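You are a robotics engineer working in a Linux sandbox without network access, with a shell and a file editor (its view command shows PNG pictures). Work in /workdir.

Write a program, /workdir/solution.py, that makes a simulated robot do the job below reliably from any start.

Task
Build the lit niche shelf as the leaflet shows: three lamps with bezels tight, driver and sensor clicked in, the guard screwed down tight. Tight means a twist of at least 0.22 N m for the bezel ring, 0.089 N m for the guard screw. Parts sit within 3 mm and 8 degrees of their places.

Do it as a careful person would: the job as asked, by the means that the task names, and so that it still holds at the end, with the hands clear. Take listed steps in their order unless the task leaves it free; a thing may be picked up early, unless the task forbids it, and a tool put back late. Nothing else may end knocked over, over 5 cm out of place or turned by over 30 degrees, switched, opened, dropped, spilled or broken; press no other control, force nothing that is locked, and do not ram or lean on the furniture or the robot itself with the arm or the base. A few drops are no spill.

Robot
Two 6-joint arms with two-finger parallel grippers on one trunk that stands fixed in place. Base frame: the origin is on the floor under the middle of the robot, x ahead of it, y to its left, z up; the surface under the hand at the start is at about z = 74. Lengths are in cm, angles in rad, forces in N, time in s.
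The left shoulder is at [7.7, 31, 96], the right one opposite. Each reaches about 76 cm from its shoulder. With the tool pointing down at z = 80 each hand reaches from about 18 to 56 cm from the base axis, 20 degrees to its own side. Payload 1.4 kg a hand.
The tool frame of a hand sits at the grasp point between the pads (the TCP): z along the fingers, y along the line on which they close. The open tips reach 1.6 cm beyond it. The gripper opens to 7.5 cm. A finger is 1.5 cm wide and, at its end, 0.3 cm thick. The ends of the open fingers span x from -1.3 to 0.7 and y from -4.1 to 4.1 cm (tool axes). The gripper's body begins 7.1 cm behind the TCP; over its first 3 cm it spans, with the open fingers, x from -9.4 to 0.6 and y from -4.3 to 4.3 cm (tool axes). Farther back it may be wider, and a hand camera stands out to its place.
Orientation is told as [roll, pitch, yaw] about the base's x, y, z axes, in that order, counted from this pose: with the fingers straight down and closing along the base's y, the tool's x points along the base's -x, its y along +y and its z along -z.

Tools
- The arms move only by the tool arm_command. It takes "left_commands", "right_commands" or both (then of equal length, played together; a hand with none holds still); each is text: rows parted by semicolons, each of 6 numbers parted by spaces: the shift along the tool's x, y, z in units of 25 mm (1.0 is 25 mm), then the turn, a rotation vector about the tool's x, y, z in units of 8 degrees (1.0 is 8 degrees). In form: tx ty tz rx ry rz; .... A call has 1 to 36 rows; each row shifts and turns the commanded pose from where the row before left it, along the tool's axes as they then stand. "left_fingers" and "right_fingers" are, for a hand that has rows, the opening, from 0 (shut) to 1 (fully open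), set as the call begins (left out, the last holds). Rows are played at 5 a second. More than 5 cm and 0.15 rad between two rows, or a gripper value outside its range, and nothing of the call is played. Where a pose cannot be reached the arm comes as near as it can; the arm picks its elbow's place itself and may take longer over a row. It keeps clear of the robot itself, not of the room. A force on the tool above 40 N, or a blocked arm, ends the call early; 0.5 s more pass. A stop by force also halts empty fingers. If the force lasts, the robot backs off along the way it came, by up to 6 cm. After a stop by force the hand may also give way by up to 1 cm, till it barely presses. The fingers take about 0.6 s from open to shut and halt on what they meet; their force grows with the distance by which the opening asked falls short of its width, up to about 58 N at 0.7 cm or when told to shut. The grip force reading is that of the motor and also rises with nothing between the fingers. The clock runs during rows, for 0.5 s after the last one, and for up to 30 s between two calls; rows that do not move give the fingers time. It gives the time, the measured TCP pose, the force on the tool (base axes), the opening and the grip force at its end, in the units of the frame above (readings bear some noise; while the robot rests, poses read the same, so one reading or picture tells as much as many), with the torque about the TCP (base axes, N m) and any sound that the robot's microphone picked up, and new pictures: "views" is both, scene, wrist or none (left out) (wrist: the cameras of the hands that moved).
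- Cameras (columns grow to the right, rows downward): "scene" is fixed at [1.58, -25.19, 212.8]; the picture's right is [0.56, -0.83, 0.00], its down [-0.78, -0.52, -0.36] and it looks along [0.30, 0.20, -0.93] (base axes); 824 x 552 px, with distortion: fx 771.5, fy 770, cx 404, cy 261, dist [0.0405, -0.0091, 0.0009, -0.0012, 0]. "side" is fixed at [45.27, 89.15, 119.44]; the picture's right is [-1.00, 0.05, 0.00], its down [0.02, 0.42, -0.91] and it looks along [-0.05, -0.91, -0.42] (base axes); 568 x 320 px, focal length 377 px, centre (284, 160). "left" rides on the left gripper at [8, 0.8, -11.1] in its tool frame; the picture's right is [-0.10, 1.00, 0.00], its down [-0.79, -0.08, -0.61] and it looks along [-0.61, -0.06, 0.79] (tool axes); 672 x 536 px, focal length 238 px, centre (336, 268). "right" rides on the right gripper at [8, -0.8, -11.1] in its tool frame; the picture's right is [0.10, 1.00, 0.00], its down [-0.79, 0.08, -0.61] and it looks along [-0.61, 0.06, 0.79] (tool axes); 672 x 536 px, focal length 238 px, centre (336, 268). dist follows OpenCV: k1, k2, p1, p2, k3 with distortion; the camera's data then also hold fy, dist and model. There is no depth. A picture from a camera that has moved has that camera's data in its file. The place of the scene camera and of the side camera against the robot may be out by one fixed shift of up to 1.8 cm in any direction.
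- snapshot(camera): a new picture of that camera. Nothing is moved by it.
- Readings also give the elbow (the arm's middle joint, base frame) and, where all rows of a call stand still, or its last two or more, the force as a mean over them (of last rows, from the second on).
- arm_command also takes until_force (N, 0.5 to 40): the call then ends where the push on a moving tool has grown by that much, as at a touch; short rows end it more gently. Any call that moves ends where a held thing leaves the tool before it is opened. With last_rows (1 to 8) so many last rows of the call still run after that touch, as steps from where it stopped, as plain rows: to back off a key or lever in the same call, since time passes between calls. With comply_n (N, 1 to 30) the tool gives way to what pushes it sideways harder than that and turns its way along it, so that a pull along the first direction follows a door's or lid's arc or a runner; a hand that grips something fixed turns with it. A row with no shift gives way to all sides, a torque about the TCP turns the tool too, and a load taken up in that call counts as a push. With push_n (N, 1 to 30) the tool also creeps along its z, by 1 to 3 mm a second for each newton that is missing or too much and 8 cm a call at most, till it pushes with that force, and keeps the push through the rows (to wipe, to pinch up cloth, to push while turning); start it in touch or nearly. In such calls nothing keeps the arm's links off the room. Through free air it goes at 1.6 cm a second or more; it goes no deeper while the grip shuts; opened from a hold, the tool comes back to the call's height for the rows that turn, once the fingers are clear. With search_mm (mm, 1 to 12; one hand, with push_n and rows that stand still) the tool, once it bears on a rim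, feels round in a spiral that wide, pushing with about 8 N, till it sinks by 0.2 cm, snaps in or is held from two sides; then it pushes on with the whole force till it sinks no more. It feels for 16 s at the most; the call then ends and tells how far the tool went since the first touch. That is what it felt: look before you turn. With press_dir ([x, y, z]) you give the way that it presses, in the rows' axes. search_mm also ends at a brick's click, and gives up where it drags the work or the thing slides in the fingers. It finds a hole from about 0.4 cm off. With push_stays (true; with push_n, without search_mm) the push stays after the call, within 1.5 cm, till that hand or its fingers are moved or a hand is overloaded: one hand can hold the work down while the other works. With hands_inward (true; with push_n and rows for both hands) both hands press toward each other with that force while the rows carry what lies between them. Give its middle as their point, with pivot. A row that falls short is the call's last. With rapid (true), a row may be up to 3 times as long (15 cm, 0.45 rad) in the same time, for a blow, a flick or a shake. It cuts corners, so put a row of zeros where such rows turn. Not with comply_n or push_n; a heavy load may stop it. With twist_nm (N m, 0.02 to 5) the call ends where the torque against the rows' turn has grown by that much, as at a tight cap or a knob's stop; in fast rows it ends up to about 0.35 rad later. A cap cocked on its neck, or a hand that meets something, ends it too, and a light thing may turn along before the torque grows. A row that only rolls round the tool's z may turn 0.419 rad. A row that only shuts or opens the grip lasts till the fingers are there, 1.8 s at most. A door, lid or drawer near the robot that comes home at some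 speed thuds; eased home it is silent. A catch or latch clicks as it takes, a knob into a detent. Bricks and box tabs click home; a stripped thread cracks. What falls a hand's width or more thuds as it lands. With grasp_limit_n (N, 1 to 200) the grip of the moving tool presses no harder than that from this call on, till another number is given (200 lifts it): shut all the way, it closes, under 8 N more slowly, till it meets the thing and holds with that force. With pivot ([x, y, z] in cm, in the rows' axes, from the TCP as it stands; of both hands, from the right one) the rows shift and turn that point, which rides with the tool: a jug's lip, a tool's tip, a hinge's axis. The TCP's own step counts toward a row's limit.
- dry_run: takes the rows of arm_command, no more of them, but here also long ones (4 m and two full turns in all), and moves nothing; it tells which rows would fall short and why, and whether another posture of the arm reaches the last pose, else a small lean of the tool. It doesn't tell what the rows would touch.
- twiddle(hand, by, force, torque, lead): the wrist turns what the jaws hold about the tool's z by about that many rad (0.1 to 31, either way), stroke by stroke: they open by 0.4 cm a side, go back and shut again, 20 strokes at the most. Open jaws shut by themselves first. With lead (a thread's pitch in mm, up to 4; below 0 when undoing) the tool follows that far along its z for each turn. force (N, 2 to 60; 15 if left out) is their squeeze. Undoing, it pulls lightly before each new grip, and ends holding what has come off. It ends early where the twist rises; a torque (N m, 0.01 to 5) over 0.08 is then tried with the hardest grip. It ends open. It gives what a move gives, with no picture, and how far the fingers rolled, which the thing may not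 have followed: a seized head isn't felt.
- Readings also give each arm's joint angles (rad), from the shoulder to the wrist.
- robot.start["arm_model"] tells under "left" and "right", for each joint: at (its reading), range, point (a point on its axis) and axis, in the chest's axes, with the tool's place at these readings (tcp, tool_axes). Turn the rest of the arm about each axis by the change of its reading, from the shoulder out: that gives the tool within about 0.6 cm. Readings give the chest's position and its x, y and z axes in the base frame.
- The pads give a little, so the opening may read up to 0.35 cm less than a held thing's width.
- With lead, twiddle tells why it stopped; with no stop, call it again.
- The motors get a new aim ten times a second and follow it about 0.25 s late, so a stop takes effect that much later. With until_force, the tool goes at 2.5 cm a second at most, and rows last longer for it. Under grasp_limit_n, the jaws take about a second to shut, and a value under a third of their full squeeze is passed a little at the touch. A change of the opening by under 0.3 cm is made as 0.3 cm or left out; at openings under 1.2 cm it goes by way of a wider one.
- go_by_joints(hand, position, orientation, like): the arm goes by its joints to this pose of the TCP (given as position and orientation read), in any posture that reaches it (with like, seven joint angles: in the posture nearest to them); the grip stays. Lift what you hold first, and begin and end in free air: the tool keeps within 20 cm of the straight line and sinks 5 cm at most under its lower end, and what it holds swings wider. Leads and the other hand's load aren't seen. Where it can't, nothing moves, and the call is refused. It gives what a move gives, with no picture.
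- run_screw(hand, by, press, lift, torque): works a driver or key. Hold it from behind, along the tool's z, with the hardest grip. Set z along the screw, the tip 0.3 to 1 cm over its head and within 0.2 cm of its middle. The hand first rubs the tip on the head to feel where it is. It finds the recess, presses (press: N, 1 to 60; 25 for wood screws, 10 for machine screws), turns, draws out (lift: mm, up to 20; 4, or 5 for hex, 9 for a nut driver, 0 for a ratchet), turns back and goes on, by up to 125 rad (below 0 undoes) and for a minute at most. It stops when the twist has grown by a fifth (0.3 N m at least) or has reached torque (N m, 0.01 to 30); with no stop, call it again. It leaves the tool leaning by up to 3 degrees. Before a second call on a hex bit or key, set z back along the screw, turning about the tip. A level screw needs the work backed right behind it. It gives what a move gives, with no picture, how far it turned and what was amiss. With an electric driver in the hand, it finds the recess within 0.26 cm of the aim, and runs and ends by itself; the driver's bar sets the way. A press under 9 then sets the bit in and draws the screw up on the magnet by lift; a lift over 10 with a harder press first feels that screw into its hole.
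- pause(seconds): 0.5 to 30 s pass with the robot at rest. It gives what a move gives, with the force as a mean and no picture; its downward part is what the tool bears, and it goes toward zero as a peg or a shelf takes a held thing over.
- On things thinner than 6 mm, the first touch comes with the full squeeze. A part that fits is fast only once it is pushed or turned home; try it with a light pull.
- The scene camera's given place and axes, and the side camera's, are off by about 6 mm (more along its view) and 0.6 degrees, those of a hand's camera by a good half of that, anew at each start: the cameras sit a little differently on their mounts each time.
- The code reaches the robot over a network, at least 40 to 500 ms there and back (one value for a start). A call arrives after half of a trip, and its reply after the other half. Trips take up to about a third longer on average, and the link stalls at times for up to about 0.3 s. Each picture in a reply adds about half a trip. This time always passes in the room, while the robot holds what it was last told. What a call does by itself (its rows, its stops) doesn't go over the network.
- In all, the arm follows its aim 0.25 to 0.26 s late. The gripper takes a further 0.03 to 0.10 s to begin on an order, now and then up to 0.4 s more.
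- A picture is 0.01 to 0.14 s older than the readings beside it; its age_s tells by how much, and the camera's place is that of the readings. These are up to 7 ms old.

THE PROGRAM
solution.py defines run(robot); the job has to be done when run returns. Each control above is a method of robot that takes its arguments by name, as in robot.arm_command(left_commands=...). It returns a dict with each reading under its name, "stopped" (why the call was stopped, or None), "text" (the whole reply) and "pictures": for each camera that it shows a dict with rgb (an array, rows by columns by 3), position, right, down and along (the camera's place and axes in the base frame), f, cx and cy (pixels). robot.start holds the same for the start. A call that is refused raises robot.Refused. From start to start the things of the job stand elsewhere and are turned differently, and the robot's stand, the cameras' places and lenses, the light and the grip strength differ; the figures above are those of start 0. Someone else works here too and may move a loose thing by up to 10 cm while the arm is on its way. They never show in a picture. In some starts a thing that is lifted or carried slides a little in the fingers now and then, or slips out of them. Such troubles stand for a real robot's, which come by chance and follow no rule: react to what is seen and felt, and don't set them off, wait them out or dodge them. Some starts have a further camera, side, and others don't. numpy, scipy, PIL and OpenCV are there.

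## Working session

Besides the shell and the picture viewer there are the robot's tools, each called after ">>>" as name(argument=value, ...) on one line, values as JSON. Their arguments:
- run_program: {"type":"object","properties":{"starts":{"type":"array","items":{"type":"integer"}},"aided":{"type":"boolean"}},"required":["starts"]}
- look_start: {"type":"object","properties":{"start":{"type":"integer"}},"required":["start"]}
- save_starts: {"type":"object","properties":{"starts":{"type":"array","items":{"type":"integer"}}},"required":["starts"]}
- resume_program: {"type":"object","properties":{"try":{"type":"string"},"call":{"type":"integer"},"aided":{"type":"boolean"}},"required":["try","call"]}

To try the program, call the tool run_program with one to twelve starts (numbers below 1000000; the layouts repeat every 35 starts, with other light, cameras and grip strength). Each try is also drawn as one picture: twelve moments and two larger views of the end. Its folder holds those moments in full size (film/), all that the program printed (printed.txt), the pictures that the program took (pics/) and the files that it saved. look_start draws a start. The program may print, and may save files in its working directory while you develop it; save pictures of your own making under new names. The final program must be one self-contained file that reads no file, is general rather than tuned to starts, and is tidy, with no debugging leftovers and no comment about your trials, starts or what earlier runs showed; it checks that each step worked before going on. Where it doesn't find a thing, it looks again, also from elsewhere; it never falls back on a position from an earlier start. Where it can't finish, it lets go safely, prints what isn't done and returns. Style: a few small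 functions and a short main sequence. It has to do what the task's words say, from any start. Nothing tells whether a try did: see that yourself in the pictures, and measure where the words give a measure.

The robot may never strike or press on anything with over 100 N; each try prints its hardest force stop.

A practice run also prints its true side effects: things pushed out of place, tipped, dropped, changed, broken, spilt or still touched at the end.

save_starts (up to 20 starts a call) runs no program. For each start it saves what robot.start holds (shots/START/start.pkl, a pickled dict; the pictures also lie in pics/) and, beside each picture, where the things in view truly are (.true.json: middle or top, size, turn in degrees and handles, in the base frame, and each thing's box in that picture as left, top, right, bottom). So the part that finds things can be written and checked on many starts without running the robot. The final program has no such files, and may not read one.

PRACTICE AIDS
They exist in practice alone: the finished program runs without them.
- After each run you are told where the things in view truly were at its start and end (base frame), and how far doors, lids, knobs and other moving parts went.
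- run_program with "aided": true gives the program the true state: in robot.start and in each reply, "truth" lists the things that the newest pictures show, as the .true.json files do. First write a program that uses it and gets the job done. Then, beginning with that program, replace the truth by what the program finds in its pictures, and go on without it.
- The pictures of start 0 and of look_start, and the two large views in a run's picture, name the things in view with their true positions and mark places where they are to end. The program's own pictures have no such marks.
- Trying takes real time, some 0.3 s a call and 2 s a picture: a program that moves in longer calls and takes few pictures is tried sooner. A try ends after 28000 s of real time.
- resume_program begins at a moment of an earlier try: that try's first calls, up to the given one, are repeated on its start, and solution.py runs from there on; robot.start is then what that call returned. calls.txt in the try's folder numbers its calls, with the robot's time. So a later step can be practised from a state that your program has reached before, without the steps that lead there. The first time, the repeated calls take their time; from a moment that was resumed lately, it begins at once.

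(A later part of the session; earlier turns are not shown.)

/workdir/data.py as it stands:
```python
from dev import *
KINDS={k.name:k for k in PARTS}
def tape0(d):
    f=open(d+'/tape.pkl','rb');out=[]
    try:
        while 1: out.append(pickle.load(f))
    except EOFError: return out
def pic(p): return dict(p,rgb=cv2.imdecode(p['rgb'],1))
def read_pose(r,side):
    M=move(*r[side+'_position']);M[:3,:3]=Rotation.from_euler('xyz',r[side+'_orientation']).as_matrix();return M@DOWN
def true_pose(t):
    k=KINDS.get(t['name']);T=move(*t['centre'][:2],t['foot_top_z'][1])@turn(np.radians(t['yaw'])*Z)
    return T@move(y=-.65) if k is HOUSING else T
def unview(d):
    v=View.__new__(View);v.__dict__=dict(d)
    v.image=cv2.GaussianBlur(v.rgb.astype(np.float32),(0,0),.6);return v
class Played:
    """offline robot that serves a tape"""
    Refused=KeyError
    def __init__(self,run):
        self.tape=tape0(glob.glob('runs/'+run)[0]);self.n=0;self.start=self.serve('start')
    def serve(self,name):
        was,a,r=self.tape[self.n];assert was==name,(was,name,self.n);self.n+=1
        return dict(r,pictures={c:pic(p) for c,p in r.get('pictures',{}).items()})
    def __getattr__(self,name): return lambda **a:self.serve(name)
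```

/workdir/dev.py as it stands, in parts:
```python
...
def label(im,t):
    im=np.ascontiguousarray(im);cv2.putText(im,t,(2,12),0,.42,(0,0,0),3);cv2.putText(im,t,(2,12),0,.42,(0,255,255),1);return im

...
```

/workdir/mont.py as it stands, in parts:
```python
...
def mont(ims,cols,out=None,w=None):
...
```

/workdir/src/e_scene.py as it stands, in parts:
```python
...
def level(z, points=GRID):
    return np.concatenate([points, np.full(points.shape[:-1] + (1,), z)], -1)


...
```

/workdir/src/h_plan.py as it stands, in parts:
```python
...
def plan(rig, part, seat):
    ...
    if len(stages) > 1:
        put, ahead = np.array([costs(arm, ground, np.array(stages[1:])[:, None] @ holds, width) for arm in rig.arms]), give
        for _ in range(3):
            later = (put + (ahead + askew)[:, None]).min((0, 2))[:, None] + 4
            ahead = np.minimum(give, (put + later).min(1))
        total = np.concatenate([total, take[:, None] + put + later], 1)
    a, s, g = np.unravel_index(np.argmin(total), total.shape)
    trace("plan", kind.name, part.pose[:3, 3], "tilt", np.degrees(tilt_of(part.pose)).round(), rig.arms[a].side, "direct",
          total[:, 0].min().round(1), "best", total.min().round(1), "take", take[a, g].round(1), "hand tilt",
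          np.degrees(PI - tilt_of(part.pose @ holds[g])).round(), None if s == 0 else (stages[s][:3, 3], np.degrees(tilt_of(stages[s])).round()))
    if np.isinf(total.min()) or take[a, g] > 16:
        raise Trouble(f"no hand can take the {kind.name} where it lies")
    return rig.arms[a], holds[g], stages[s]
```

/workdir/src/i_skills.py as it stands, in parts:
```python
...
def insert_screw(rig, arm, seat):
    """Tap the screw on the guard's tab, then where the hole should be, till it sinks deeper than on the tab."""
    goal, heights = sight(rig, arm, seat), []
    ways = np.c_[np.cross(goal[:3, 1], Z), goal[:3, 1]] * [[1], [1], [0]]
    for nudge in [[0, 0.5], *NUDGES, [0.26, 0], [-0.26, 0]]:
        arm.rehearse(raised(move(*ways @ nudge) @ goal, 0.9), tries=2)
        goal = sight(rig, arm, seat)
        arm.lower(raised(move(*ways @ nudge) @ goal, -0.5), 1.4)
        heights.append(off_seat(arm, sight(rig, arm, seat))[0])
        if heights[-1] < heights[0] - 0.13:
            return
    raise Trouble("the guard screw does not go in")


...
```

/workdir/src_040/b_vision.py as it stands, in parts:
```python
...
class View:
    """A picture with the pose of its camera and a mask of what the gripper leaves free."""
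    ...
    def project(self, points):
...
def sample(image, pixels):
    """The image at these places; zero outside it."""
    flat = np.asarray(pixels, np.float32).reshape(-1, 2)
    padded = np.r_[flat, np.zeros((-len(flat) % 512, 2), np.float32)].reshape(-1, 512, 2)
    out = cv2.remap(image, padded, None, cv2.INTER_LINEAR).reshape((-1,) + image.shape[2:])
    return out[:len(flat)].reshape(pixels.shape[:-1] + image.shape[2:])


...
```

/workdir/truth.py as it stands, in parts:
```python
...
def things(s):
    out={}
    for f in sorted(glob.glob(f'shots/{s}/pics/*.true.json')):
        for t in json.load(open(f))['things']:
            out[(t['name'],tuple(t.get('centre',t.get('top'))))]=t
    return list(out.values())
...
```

View /workdir/v/a.png

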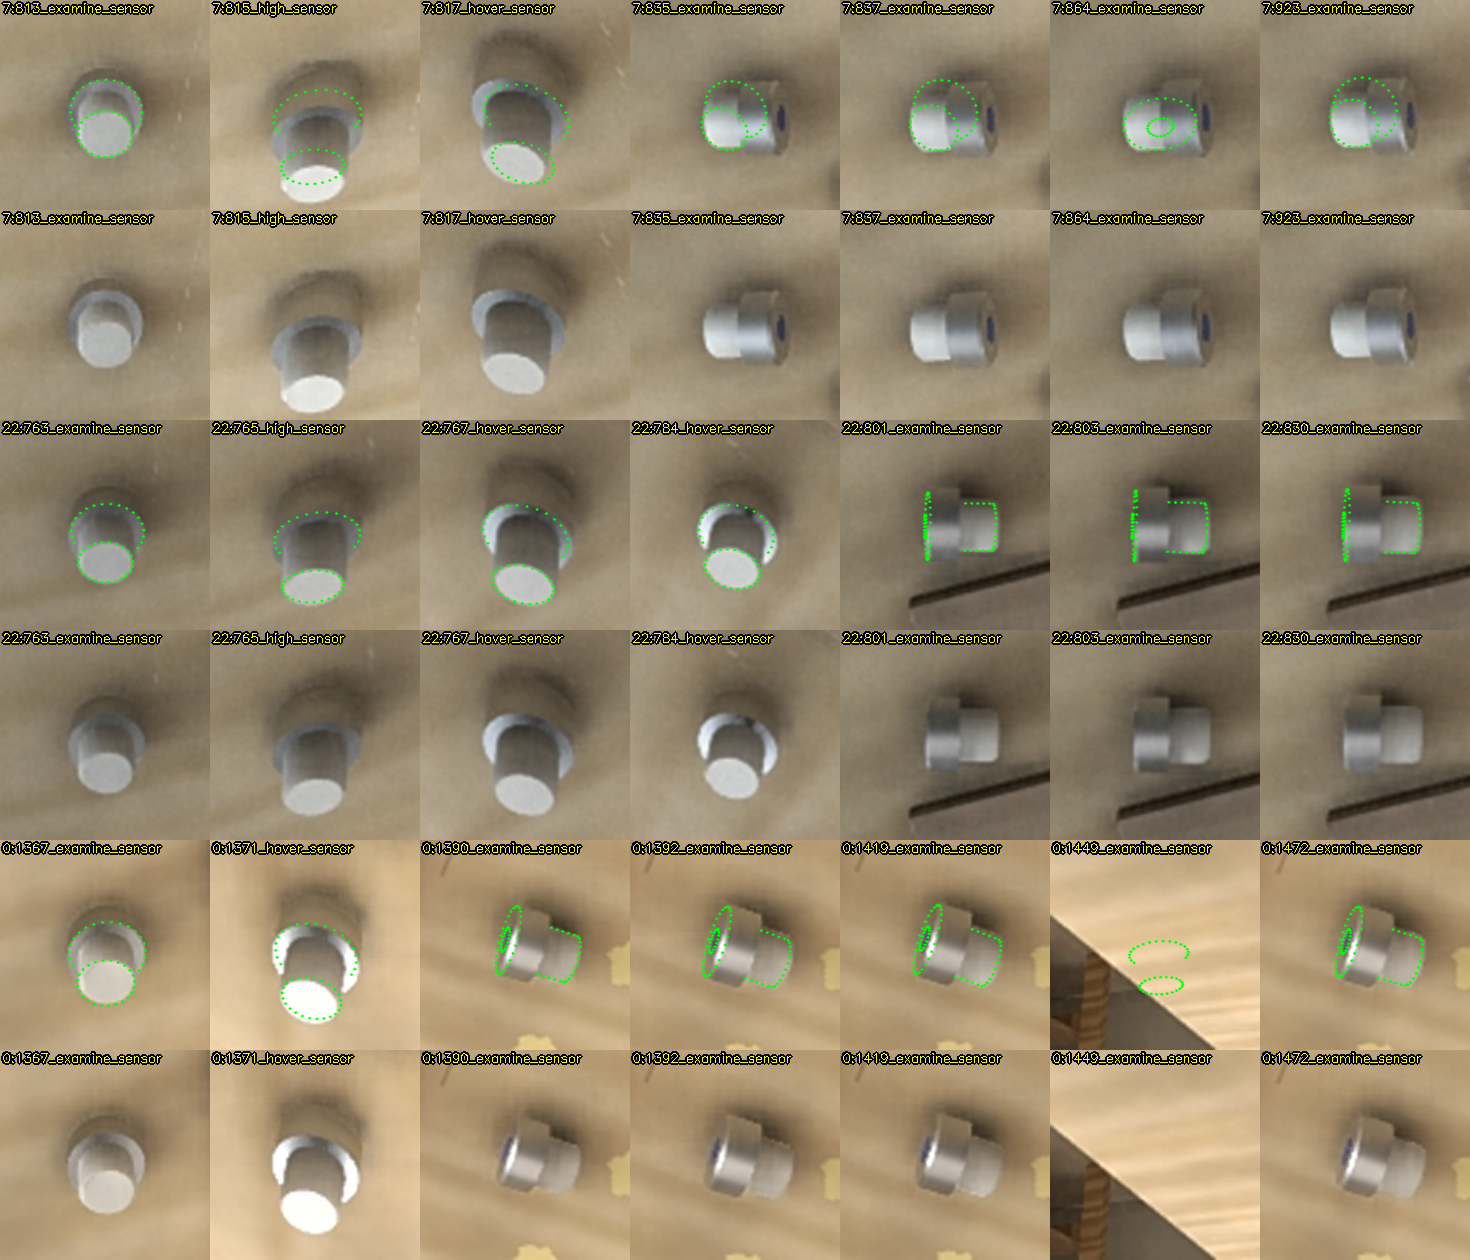

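```bash
cd /workdir && cat truth.py; python3 - <<'E'
from truth import *
import numpy as np
for s in range(35):
    T=things(s); T=T if isinstance(T,list) else list(T.values())
    r=lambda t:round(np.hypot(t['centre'][0]-6,abs(t['centre'][1])-30))
    se=[t for t in T if 'sensor' in t['name']]
    far=[(t['name'].split()[-1],r(t),t['centre'][:2],t['foot_top_z'][1],t['tilt']) for t in T if r(t)>63]
    odd=[(t['name'].split()[-1],t['tilt']) for t in T if t['tilt']>20 and 'sensor' not in t['name']]
    print(s,[(t['centre'][:2],r(t),t['foot_top_z'][1],t['tilt']) for t in se],'FAR',far,odd,'ymax',max(abs(t['centre'][1]) for t in T))
E
```

```text
import json,glob,pickle
def things(s):
    out={}
    for f in sorted(glob.glob(f'shots/{s}/pics/*.true.json')):
        for t in json.load(open(f))['things']:
            out[(t['name'],tuple(t.get('centre',t.get('top'))))]=t
    return list(out.values())
def start(s): return pickle.load(open(f'shots/{s}/start.pkl','rb'))
0 [([50.3, -47.8], 48, 76.2, 180)] FAR [] [] ymax 47.8
1 [([24.3, -25.0], 19, 77.1, 0)] FAR [] [] ymax 46.4
2 [([42.2, -37.8], 37, 77.1, 0)] FAR [] [] ymax 44.2
3 [([49.6, -44.6], 46, 76.2, 0)] FAR [] [('module', 47)] ymax 44.6
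4 [([42.7, -26.7], 37, 77.1, 0)] FAR [] [] ymax 52.6
5 [([47.8, -42.1], 44, 77.1, 0)] FAR [('diffuser', 70, [75.5, 28.8], 75.2, 0)] [] ymax 44.0
6 [([49.5, -28.5], 44, 77.2, 0)] FAR [] [('module', 31)] ymax 54.3
7 [([44.8, -38.5], 40, 76.2, 180)] FAR [] [('module', 45)] ymax 49.9
8 [([33.1, -37.1], 28, 77.1, 0)] FAR [] [('module', 45)] ymax 44.4
9 [([41.8, -32.4], 36, 77.1, 0)] FAR [] [] ymax 50.9
10 [([48.0, -35.6], 42, 77.1, 0)] FAR [] [] ymax 47.3
11 [([49.6, -42.5], 45, 77.1, 0)] FAR [] [] ymax 43.5
12 [([50.0, -33.4], 44, 76.2, 0)] FAR [('diffuser', 67, [72.4, 41.3], 75.2, 0)] [] ymax 50.0
13 [([25.6, -24.2], 20, 76.2, 0)] FAR [] [('module', 31)] ymax 49.2
14 [([43.7, -36.4], 38, 77.1, 0)] FAR [] [('module', 22), ('module', 49)] ymax 48.0
15 [([41.9, -40.5], 37, 77.1, 0)] FAR [('diffuser', 64, [70.1, 25.8], 75.2, 0)] [] ymax 43.1
16 [([41.3, -37.6], 36, 77.1, 0)] FAR [] [] ymax 47.6
17 [([49.1, -43.2], 45, 76.2, 180)] FAR [('diffuser', 66, [71.7, 35.9], 75.2, 0)] [('module', 31)] ymax 49.4
18 [([32.0, -46.6], 31, 77.1, 0)] FAR [] [] ymax 46.6
19 [([50.0, -34.6], 44, 77.1, 0)] FAR [('diffuser', 66, [71.2, 19.6], 75.2, 0)] [] ymax 39.1
20 [([57.1, -38.0], 52, 76.2, 180)] FAR [('diffuser', 66, [71.8, 35.6], 75.2, 0)] [] ymax 55.5
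21 [([43.8, -24.8], 38, 77.1, 0)] FAR [] [] ymax 50.1
22 [([51.7, -47.9], 49, 76.2, 180)] FAR [('diffuser', 74, [80.1, 27.8], 75.2, 0)] [] ymax 47.9
23 [([47.9, -42.0], 44, 77.1, 0)] FAR [] [] ymax 43.8
24 [([48.6, -31.4], 43, 77.1, 0)] FAR [('diffuser', 72, [76.1, 46.8], 75.2, 0), ('diffuser', 66, [71.2, 37.9], 75.2, 0), ('guard', 65, [65.6, -4.1], 75.3, 0)] [] ymax 55.3
25 [([45.4, -35.6], 40, 77.1, 0)] FAR [] [] ymax 44.5
26 [([42.2, -35.9], 37, 77.1, 0)] FAR [('diffuser', 70, [74.2, 43.9], 75.2, 0)] [] ymax 45.0
27 [([43.6, -33.3], 38, 77.1, 0)] FAR [] [('module', 35)] ymax 54.4
28 [([48.1, -37.5], 43, 77.1, 0)] FAR [] [] ymax 44.3
29 [([28.0, -24.5], 23, 77.1, 0)] FAR [] [] ymax 55.7
30 [([35.4, -44.1], 33, 77.1, 0)] FAR [] [('diffuser', 21), ('module', 48)] ymax 45.6
31 [([48.8, -36.9], 43, 77.1, 0)] FAR [('diffuser', 69, [74.4, 35.4], 75.2, 0)] [('module', 31)] ymax 50.3
32 [([43.7, -35.3], 38, 77.1, 0)] FAR [] [] ymax 46.2
33 [([53.5, -44.8], 50, 76.2, 0)] FAR [('diffuser', 69, [74.3, 40.8], 75.2, 0)] [('diffuser', 21)] ymax 44.8
34 [([58.5, -43.2], 54, 77.1, 0)] FAR [] [] ymax 44.4
```

```bash
cd /workdir && for s in 11 15 20 19; do echo == $s; awk '/===== screw/{f=1} /===== fasten/{f=0} f' runs/041_start$s/out.txt | grep -v 'learn\|shelf 1.2\|rehearse\|settle\|scene shelf\|load\|track' | sed 's/  */ /g; s/\[ /[/g; s/ \]/]/g; s/the commanded pose.*//; s/np.float64//; s/guard screw//; s/array//; s/hand tilt/ht/' | cut -c1-125 | awk '/examine/&&($(NF-5)<0.3||$(NF-4)<0.3)&&0{next}{print}' | head -42; done
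```

```text
== 11
 113 ===== screw0 at 299 02:18:07 cpu 15
 119 examine  right [37.5 -26.7 74.5] 0.22 [-0.1 0.1 0.7] tilt 80.0
 123 examine  right [52.7 -36.6 74.5] 0.52 [-0.5 -0.1 0.7] tilt 80.0
 123 plan  [52.6 -35.9 75.4] tilt 80.0 right direct inf best 8.8 take 0.2 ht 2.0 (([33.5, -37.4, 74.5]), (80.0))
 131 lowered [1.3 -0.5 4.6 0.1 -0.2 0.2]
 133 shut 0.81 44.6
 146 examine  right [33.6 -38.2 74.2] 0.6 [-0. -0.1 -0.1] tilt 80.0
 146 plan  [33.8 -37.5 74.3] tilt 80.0 right direct 11.0 best 8.3 take 0.0 ht 2.0 (([33.5, -42.9, 74.5]), (80.0))
 153 lowered [0.8 -0.4 3.2 -0.1 -0.1 0.1]
 154 shut 0.79 37.1
 167 examine  right [33.6 -43.8 74.2] 0.62 [-0.1 -0.1 0.3] tilt 80.0
 167 plan  [33.5 -43. 74.6] tilt 80.0 right direct 4.2 best 4.2 take 2.4 ht 44.0 None
 174 lowered [1.7 -0.1 4.6 0. -0.3 0.]
 176 shut 0.78 43.2
 184 off seat [4.3 3.1 1.8] [-0.3 -0.8 -0.]
 188 off seat [0.1 0. 0.6] [0.3 0.1 0.2]
 193 off seat [-0.2 -0.3 0.1] [-0.1 0.3 -0.2]
 197 check  [-0.3 -0.5 0.] -0.023322800400649157 [-0. 0. 0.]
 197 ## screw0 OK 196
 421 ===== screw1 at 1008 02:41:14 cpu 36
 424 examine  right [37.5 -27.2 74.5] 0.26 [-0.3 0.2 0.7] tilt 80.0
 426 examine  right [37.3 -34.8 74.5] 0.25 [-0.3 0.6 0.8] tilt 80.0
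 430 examine  right [77.3 -35.3 73.6] 0.54 [-1.1 0.7 1.4] tilt 80.0
 430 plan  [75.6 -35.2 75.1] tilt 80.0 right direct inf best 39.5 take 9.2 ht 44.0 (([34.4, 19.5, 74.5]), (80.0))
 438 lowered [3.7 0.5 15.3 -0.2 -1. -0.]
 438 TROUBLE the fingers met something beside the 
 449 examine  right [77. -34.8 74.3] 0.57 [0. 0.1 0.3] tilt 80.0
 449 plan  [76.6 -35.4 74.8] tilt 80.0 right direct inf best 51.8 take 17.1 ht 50.0 (([45.8, -46.6, 74.5]), (80.0))
 449 shove right [77.7 -34.7 75.2] [-6. 0. 0.] 73.8 54.0
 452 shove down [2.5 -1.4 2.9]
 453 shove end [4.6 2.4 -9.1]
 459 examine  right [72.2 -34.7 74.6] 0.18 [1.1 0.8 0.2] tilt 0.0
 461 examine  right [37.5 -27.5 74.5] 0.25 [-0.3 0.4 0.7] tilt 80.0
 463 examine  right [37.3 -34.8 74.5] 0.26 [-0.3 0.7 0.8] tilt 80.0
 467 examine  left [46.1 31.1 74.5] 0.13 [-1.1 -1.1 0.7] tilt 80.0
 473 examine  right [40. -1.3 76.4] 0.41 [-1. 2.2 1.7] tilt 80.0
 473 plan  [39. 1.8 78.3] tilt 80.0 left direct 5.1 best 5.1 take 3.2 ht 45.0 None
 479 TROUBLE the  is not where it was
 489 examine  left [39.1 1.4 77.1] 0.17 [-0.2 -2. 0.] tilt 80.0
 493 examine  right [37.5 -27.2 74.5] 0.27 [-0.2 0.2 0.7] tilt 80.0
 495 examine  right [37.3 -34.8 74.5] 0.27 [-0.3 0.7 0.8] tilt 80.0
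 499 examine  left [51.2 32.4 74.5] 0.13 [0.2 -3. 0.5] tilt 80.0
== 15
 112 ===== screw0 at 282 02:17:56 cpu 15
 120 examine  right [76.1 -29.3 73.6] 0.53 [-0.5 -0. 0.9] tilt 80.0
 120 plan  [74.9 -28.8 74.7] tilt 80.0 right direct 12.0 best 12.0 take 10.2 ht 50.0 None
 128 lowered [3.1 -0.7 11. 0.1 -0.7 -0.]
 128 TROUBLE the fingers met something beside the 
 139 examine  right [76.1 -29.4 74.3] 0.52 [-0.4 -0. 0.2] tilt 80.0
 139 plan  [75.1 -28.8 74.7] tilt 80.0 right direct 19.3 best 19.3 take 17.4 ht 50.0 None
 139 shove right [76.4 -29.4 75.] [-6. 0. 0.] 62.7 54.0
 142 shove down [1. -1.5 8.1]
 143 shove end [12. 0.8 8.3]
 149 examine  right [70.9 -29.4 74.5] 0.23 [2.4 -0.3 0.6] tilt 0.0
 155 examine  left [39.6 31.8 74.5] 0.1 [2.4 2.6 0.7] tilt 80.0
 157 examine  left [80.7 21.5 73.6] 0.13 [-1.5 2.6 0.7] tilt 80.0
 159 examine  left [36.6 24.7 74.5] 0.13 [-2.3 -1.1 0.7] tilt 80.0
 165 examine  right [46.2 -35.9 74.5] 0.65 [0.4 0.6 0.6] tilt 80.0
 165 plan  [46. -35.9 75.3] tilt 80.0 right direct 4.2 best 4.2 take 2.4 ht 44.0 None
 173 lowered [1.8 -0.3 5. 0.1 -0.2 0.1]
 177 shut 0.78 38.7
 185 off seat [3.4 4.4 3.7] [-0.1 -1.4 -0.7]
 190 off seat [-0.3 0.1 1.1] [0.1 -0.8 -0.2]
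 194 check  [-0.3 0.2 0.] -0.00028957017732977874 [0. -0. 0.]
 194 ## screw0 OK 196
 382 ===== screw1 at 939 02:33:09 cpu 35
 385 examine  left [39.8 32.3 74.5] 0.21 [-1.9 1.9 0.6] tilt 80.0
 387 examine  left [80.7 21.5 73.6] 0.12 [-0.2 -2.5 0.7] tilt 80.0
 389 examine  left [36.6 24.7 74.5] 0.1 [-1.8 1.8 0.7] tilt 80.0
 391 examine  left [32.2 36.6 74.5] 0.15 [-0.4 -2.3 0.7] tilt 80.0
 393 examine  left [31.7 11.9 76.4] 0.13 [-0.8 -0.4 0.5] tilt 80.0
 397 examine  left [32. 2.5 76.4] 0.03 [-1.8 1.1 1.3] tilt 0.0
 403 examine  right [76.1 -29.3 73.6] 0.59 [-0. -0.2 1.4] tilt 80.0
 403 plan  [75.4 -29. 75.1] tilt 80.0 right direct 14.9 best 14.9 take 12.0 ht 50.0 None
 411 lowered [4.9 0.1 14.6 0.2 -1. 0.]
 411 TROUBLE the fingers met something beside the 
 420 examine  left [39.8 32.3 74.5] 0.2 [-2.9 1. 0.9] tilt 0.0
 422 examine  left [80.7 21.5 73.6] 0.11 [-2.4 2.3 0.6] tilt 80.0
 424 examine  left [36.6 24.7 74.5] 0.12 [0.4 -2.1 0.5] tilt 80.0
 426 examine  left [32.2 36.6 74.5] 0.17 [-0.4 -3. 0.6] tilt 80.0
 428 examine  left [31.7 11.9 76.4] 0.14 [-1. -0.4 0.7] tilt 80.0
 432 examine  left [32. 2.5 76.4] 0.03 [-1.9 0.9 1.2] tilt 0.0
 438 examine  right [76.7 -29.8 74.4] 0.57 [-1.1 0.3 0.8] tilt 80.0
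 438 plan  [74.9 -28.9 75.4] tilt 80.0 right direct 20.8 best 20.8 take 17.9 ht 50.0 None
 438 shove right [76.2 -29.5 75.8] [-6. 0. 0.] 55.7 54.0
== 20
 147 ===== screw0 at 371 02:18:50 cpu 19
 154 examine  right [40.5 -34.6 74.5] 0.51 [-0.2 0.1 -0.2] tilt 80.0
 154 shove right [45.8 -35.8 74.7] [0. 4.5 0.] 0.0 0.0
 157 shove down [-0.6 -0.1 0.4]
 158 shove end [0.3 -16.1 -9.3]
 166 examine  right [40.2 -34.5 74.3] 0.46 [-0.1 -0.1 0.2] tilt 80.0
 166 plan  [41. -34.8 74.6] tilt 80.0 right direct inf best 8.6 take 0.0 ht 2.0 (([48.2, -33.4, 74.5]), (80.0))
 173 lowered [0.6 -0.9 2.3 0.1 -0.1 0.1]
 175 shut 0.8 45.1
 188 examine  right [48.4 -34.3 74.2] 0.48 [0. -0.4 0.1] tilt 80.0
 188 plan  [48.6 -33.8 74.5] tilt 80.0 right direct 5.7 best 5.7 take 3.8 ht 44.0 None
 196 lowered [-0.5 -0.7 4.5 -0. 0.2 -0.]
 198 shut 0.8 45.0
 206 off seat [3.9 4.4 1.8] [-0.7 -0.9 -0.2]
 210 off seat [0.7 -0.1 -0.3] [0.2 -0.2 -0.2]
 214 check  [0.8 -0.2 0.] 0.057100353490113775 [0. -0. -0.]
 214 ## screw0 OK 150
 527 ===== screw1 at 1268 02:46:52 cpu 39
 530 examine  right [32.4 -15.9 74.5] 0.19 [-0.2 -0.1 0.7] tilt 80.0
 536 examine  left [40.5 31.6 74.5] 0.34 [-1.2 0.2 1.8] tilt 80.0
 542 examine  right [56.8 -39.6 73.6] 0.26 [1.3 0.7 0.7] tilt 80.0
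 546 examine  left [78.2 6. 73.6] 0.03 [2.4 1.7 1.1] tilt 80.0
 550 examine  left [31.7 9.8 76.4] 0.17 [-3.7 2.9 0.5] tilt 80.0
 552 examine  left [31.5 19.5 76.4] 0.09 [-1.1 -1.7 0.7] tilt 80.0
 556 examine  left [32.2 0.4 76.4] 0.39 [-2. 0.9 1.] tilt 0.0
 556 plan  [30.2 1.2 78.3] tilt 0.0 right direct 2.8 best 2.8 take 0.7 ht 24.0 None
 560 TROUBLE the  is not where it was
 571 examine  left [30.2 1.2 77.5] 0.42 [-0. 0.5 0.6] tilt 80.0
 571 plan  [30. 0.9 78.3] tilt 80.0 right direct 5.8 best 5.8 take 3.9 ht 51.0 None
 575 TROUBLE the  is not where it was
 585 examine  left [40.5 31.6 74.5] 0.31 [-1.1 0.2 1.6] tilt 80.0
 589 examine  right [32.4 -15.9 74.5] 0.18 [-0.2 -0.1 0.7] tilt 80.0
 593 examine  right [44.3 -27.5 74.5] 0.36 [-0.2 0.4 2.] tilt 0.0
 597 examine  right [56.8 -39.6 73.6] 0.28 [-0.2 0.8 1.2] tilt 80.0
 603 examine  left [31.7 9.8 76.4] 0.13 [-3.7 3.4 0.6] tilt 80.0
 605 examine  left [31.5 19.5 76.4] 0.1 [-1.6 -1.9 1.2] tilt 0.0
 609 examine  left [30.2 1.8 78.1] 0.44 [0.1 -0. -0.2] tilt 80.0
 609 plan  [30.2 0.9 78.] tilt 80.0 left direct 12.5 best 10.8 take 2.2 ht 2.0 (([35.7, 55. , 74.5]), (80.0))
 613 TROUBLE the  is not where it was
 619 ## screw1 FAILED the  is not where it was
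 619 ===== end at 1468 02:49:05 cpu 59
== 19
 132 ===== screw0 at 337 02:18:22 cpu 19
 137 examine  left [80.2 14.5 73.6] 0.08 [2.7 -1.3 1.1] tilt 80.0
 139 examine  left [45.8 29.6 74.5] 0.28 [-0.3 -0.5 0.7] tilt 80.0
 145 examine  right [72.6 -31.9 73.6] 0.54 [0. 0.4 0.8] tilt 80.0
 145 plan  [73. -30.8 74.6] tilt 80.0 right direct inf best 17.1 take 5.9 ht 48.0 (([48.5, -45.4, 74.5]), (80.0))
 153 lowered [1.2 -1.1 5.4 -0.1 -0.3 -0.]
 154 shut 0.0 22.4
 154 TROUBLE the fingers did not get the 
 163 examine  right [72.3 -31.5 74.5] 0.08 [2.4 -2. -0.2] tilt 80.0
 167 examine  left [45.6 19.9 74.5] 0.2 [-2. -0.4 0.7] tilt 80.0
 169 examine  left [80.2 14.5 73.6] 0.06 [2.3 -2.1 0.8] tilt 80.0
 175 examine  right [71.1 -26.3 73.6] 0.46 [-0.1 -0.1 0.9] tilt 80.0
 175 plan  [70.4 -25.7 74.7] tilt 80.0 right direct 6.0 best 6.0 take 4.1 ht 45.0 None
 183 lowered [1.4 -0.7 9.7 -0.3 -0.6 0.]
 183 TROUBLE the fingers met something beside the 
 194 examine  right [71.4 -26.4 74.3] 0.47 [-0.2 0. 0.1] tilt 80.0
 194 plan  [70.6 -25.7 74.6] tilt 80.0 right direct 13.3 best 13.3 take 11.4 ht 45.0 None
 201 lowered [0.8 0.3 8.8 0.1 -0.2 0.1]
 203 shut 0.77 41.9
 211 off seat [4. 3.1 -0.7] [-0.4 -0.8 -0.1]
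 216 off seat [-0.3 0.2 -0.9] [-0.2 -0.4 -0.1]
 221 off seat [0.1 0.1 -3.4] [0.3 0. 0.1]
 225 check  [0.1 -0.2 0.] 0.017553295826644444 [0. -0. 0.]
 225 ## screw0 OK 240
 364 ===== screw1 at 889 02:31:14 cpu 47
 367 examine  left [45.6 19.9 74.5] 0.12 [-2. 0.7 0.8] tilt 80.0
 369 examine  left [80.2 14.5 73.6] 0.07 [2.4 -2.5 0.8] tilt 80.0
 371 examine  left [45.8 38.9 74.5] 0.15 [-1.8 -0.2 0.7] tilt 80.0
 375 examine  right [63. -30.1 74.5] 0.06 [0.4 1. 0.8] tilt 80.0
 379 examine  left [45.8 29.3 74.5] 0.18 [-2.2 -0.1 0.7] tilt 80.0
 383 examine  right [37. -27.4 74.5] 0.27 [0.5 -0.2 0.7] tilt 80.0
 387 examine  left [48.6 21.5 74.5] 0.09 [-0.6 -3. 0.9] tilt 80.0
 410 examine  right [63.6 -30.4 74.5] 0.05 [1.6 -2.3 1.3] tilt 0.0
 414 examine  left [46.2 29.3 74.5] 0.23 [-2.6 -0. 0.6] tilt 80.0
 420 examine  right [50.2 -44.3 74.5] 0.52 [0.3 -0.2 -0.1] tilt 80.0
 420 shove right [46.9 -45.4 74.7] [0. 4.5 0.] 0.9 0.0
 423 shove down [0.1 -0.7 2.6]
 424 shove end [1.4 -13.1 -7.1]
 432 examine  right [50.5 -44.4 74.5] 0.52 [-0.4 -0. 0.6] tilt 80.0
 432 plan  [50.9 -44.7 75.2] tilt 80.0 right direct inf best 8.6 take 0.1 ht 4.0 (([33.3, -20. , 74.5]), (80.0))
 440 lowered [-0.6 -0.6 -0.3 0. 0. 0.1]
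 442 shut 0.77 42.2
```

```bash
cd /workdir && rm -f v/a.png; python3 - <<'E'
from pv import *
ims=[]
for s in (20,11):
  T=tape0(f'runs/041_start{s}');sn=[n for n,t in enumerate(T) if t[0]=='snapshot'];print(sn)
  for n in ([sn[1],[k for k in sn if k>527][0]] if s==20 else [sn[1],[k for k in sn if k>421][0]]):
    v=View(pic(T[n][2]['pictures']['scene']));G=np.stack(np.meshgrid(np.arange(82,20,-.12),np.arange(10,-62,-.12),indexing='ij'),-1)
    ims.append(label(np.clip(sample(v.rgb,v.project(level(75,G))),0,255)[...,::-1].astype(np.uint8),f'{s}:{n}'))
mont(ims,2,'v/a.png')
E
```

```text
[3, 20, 40, 73, 124, 150, 162, 184, 368, 527, 528, 566, 567, 580, 581, 619]
[3, 20, 52, 89, 117, 142, 163, 345, 421, 422, 444, 445, 457, 484, 485, 519]
```

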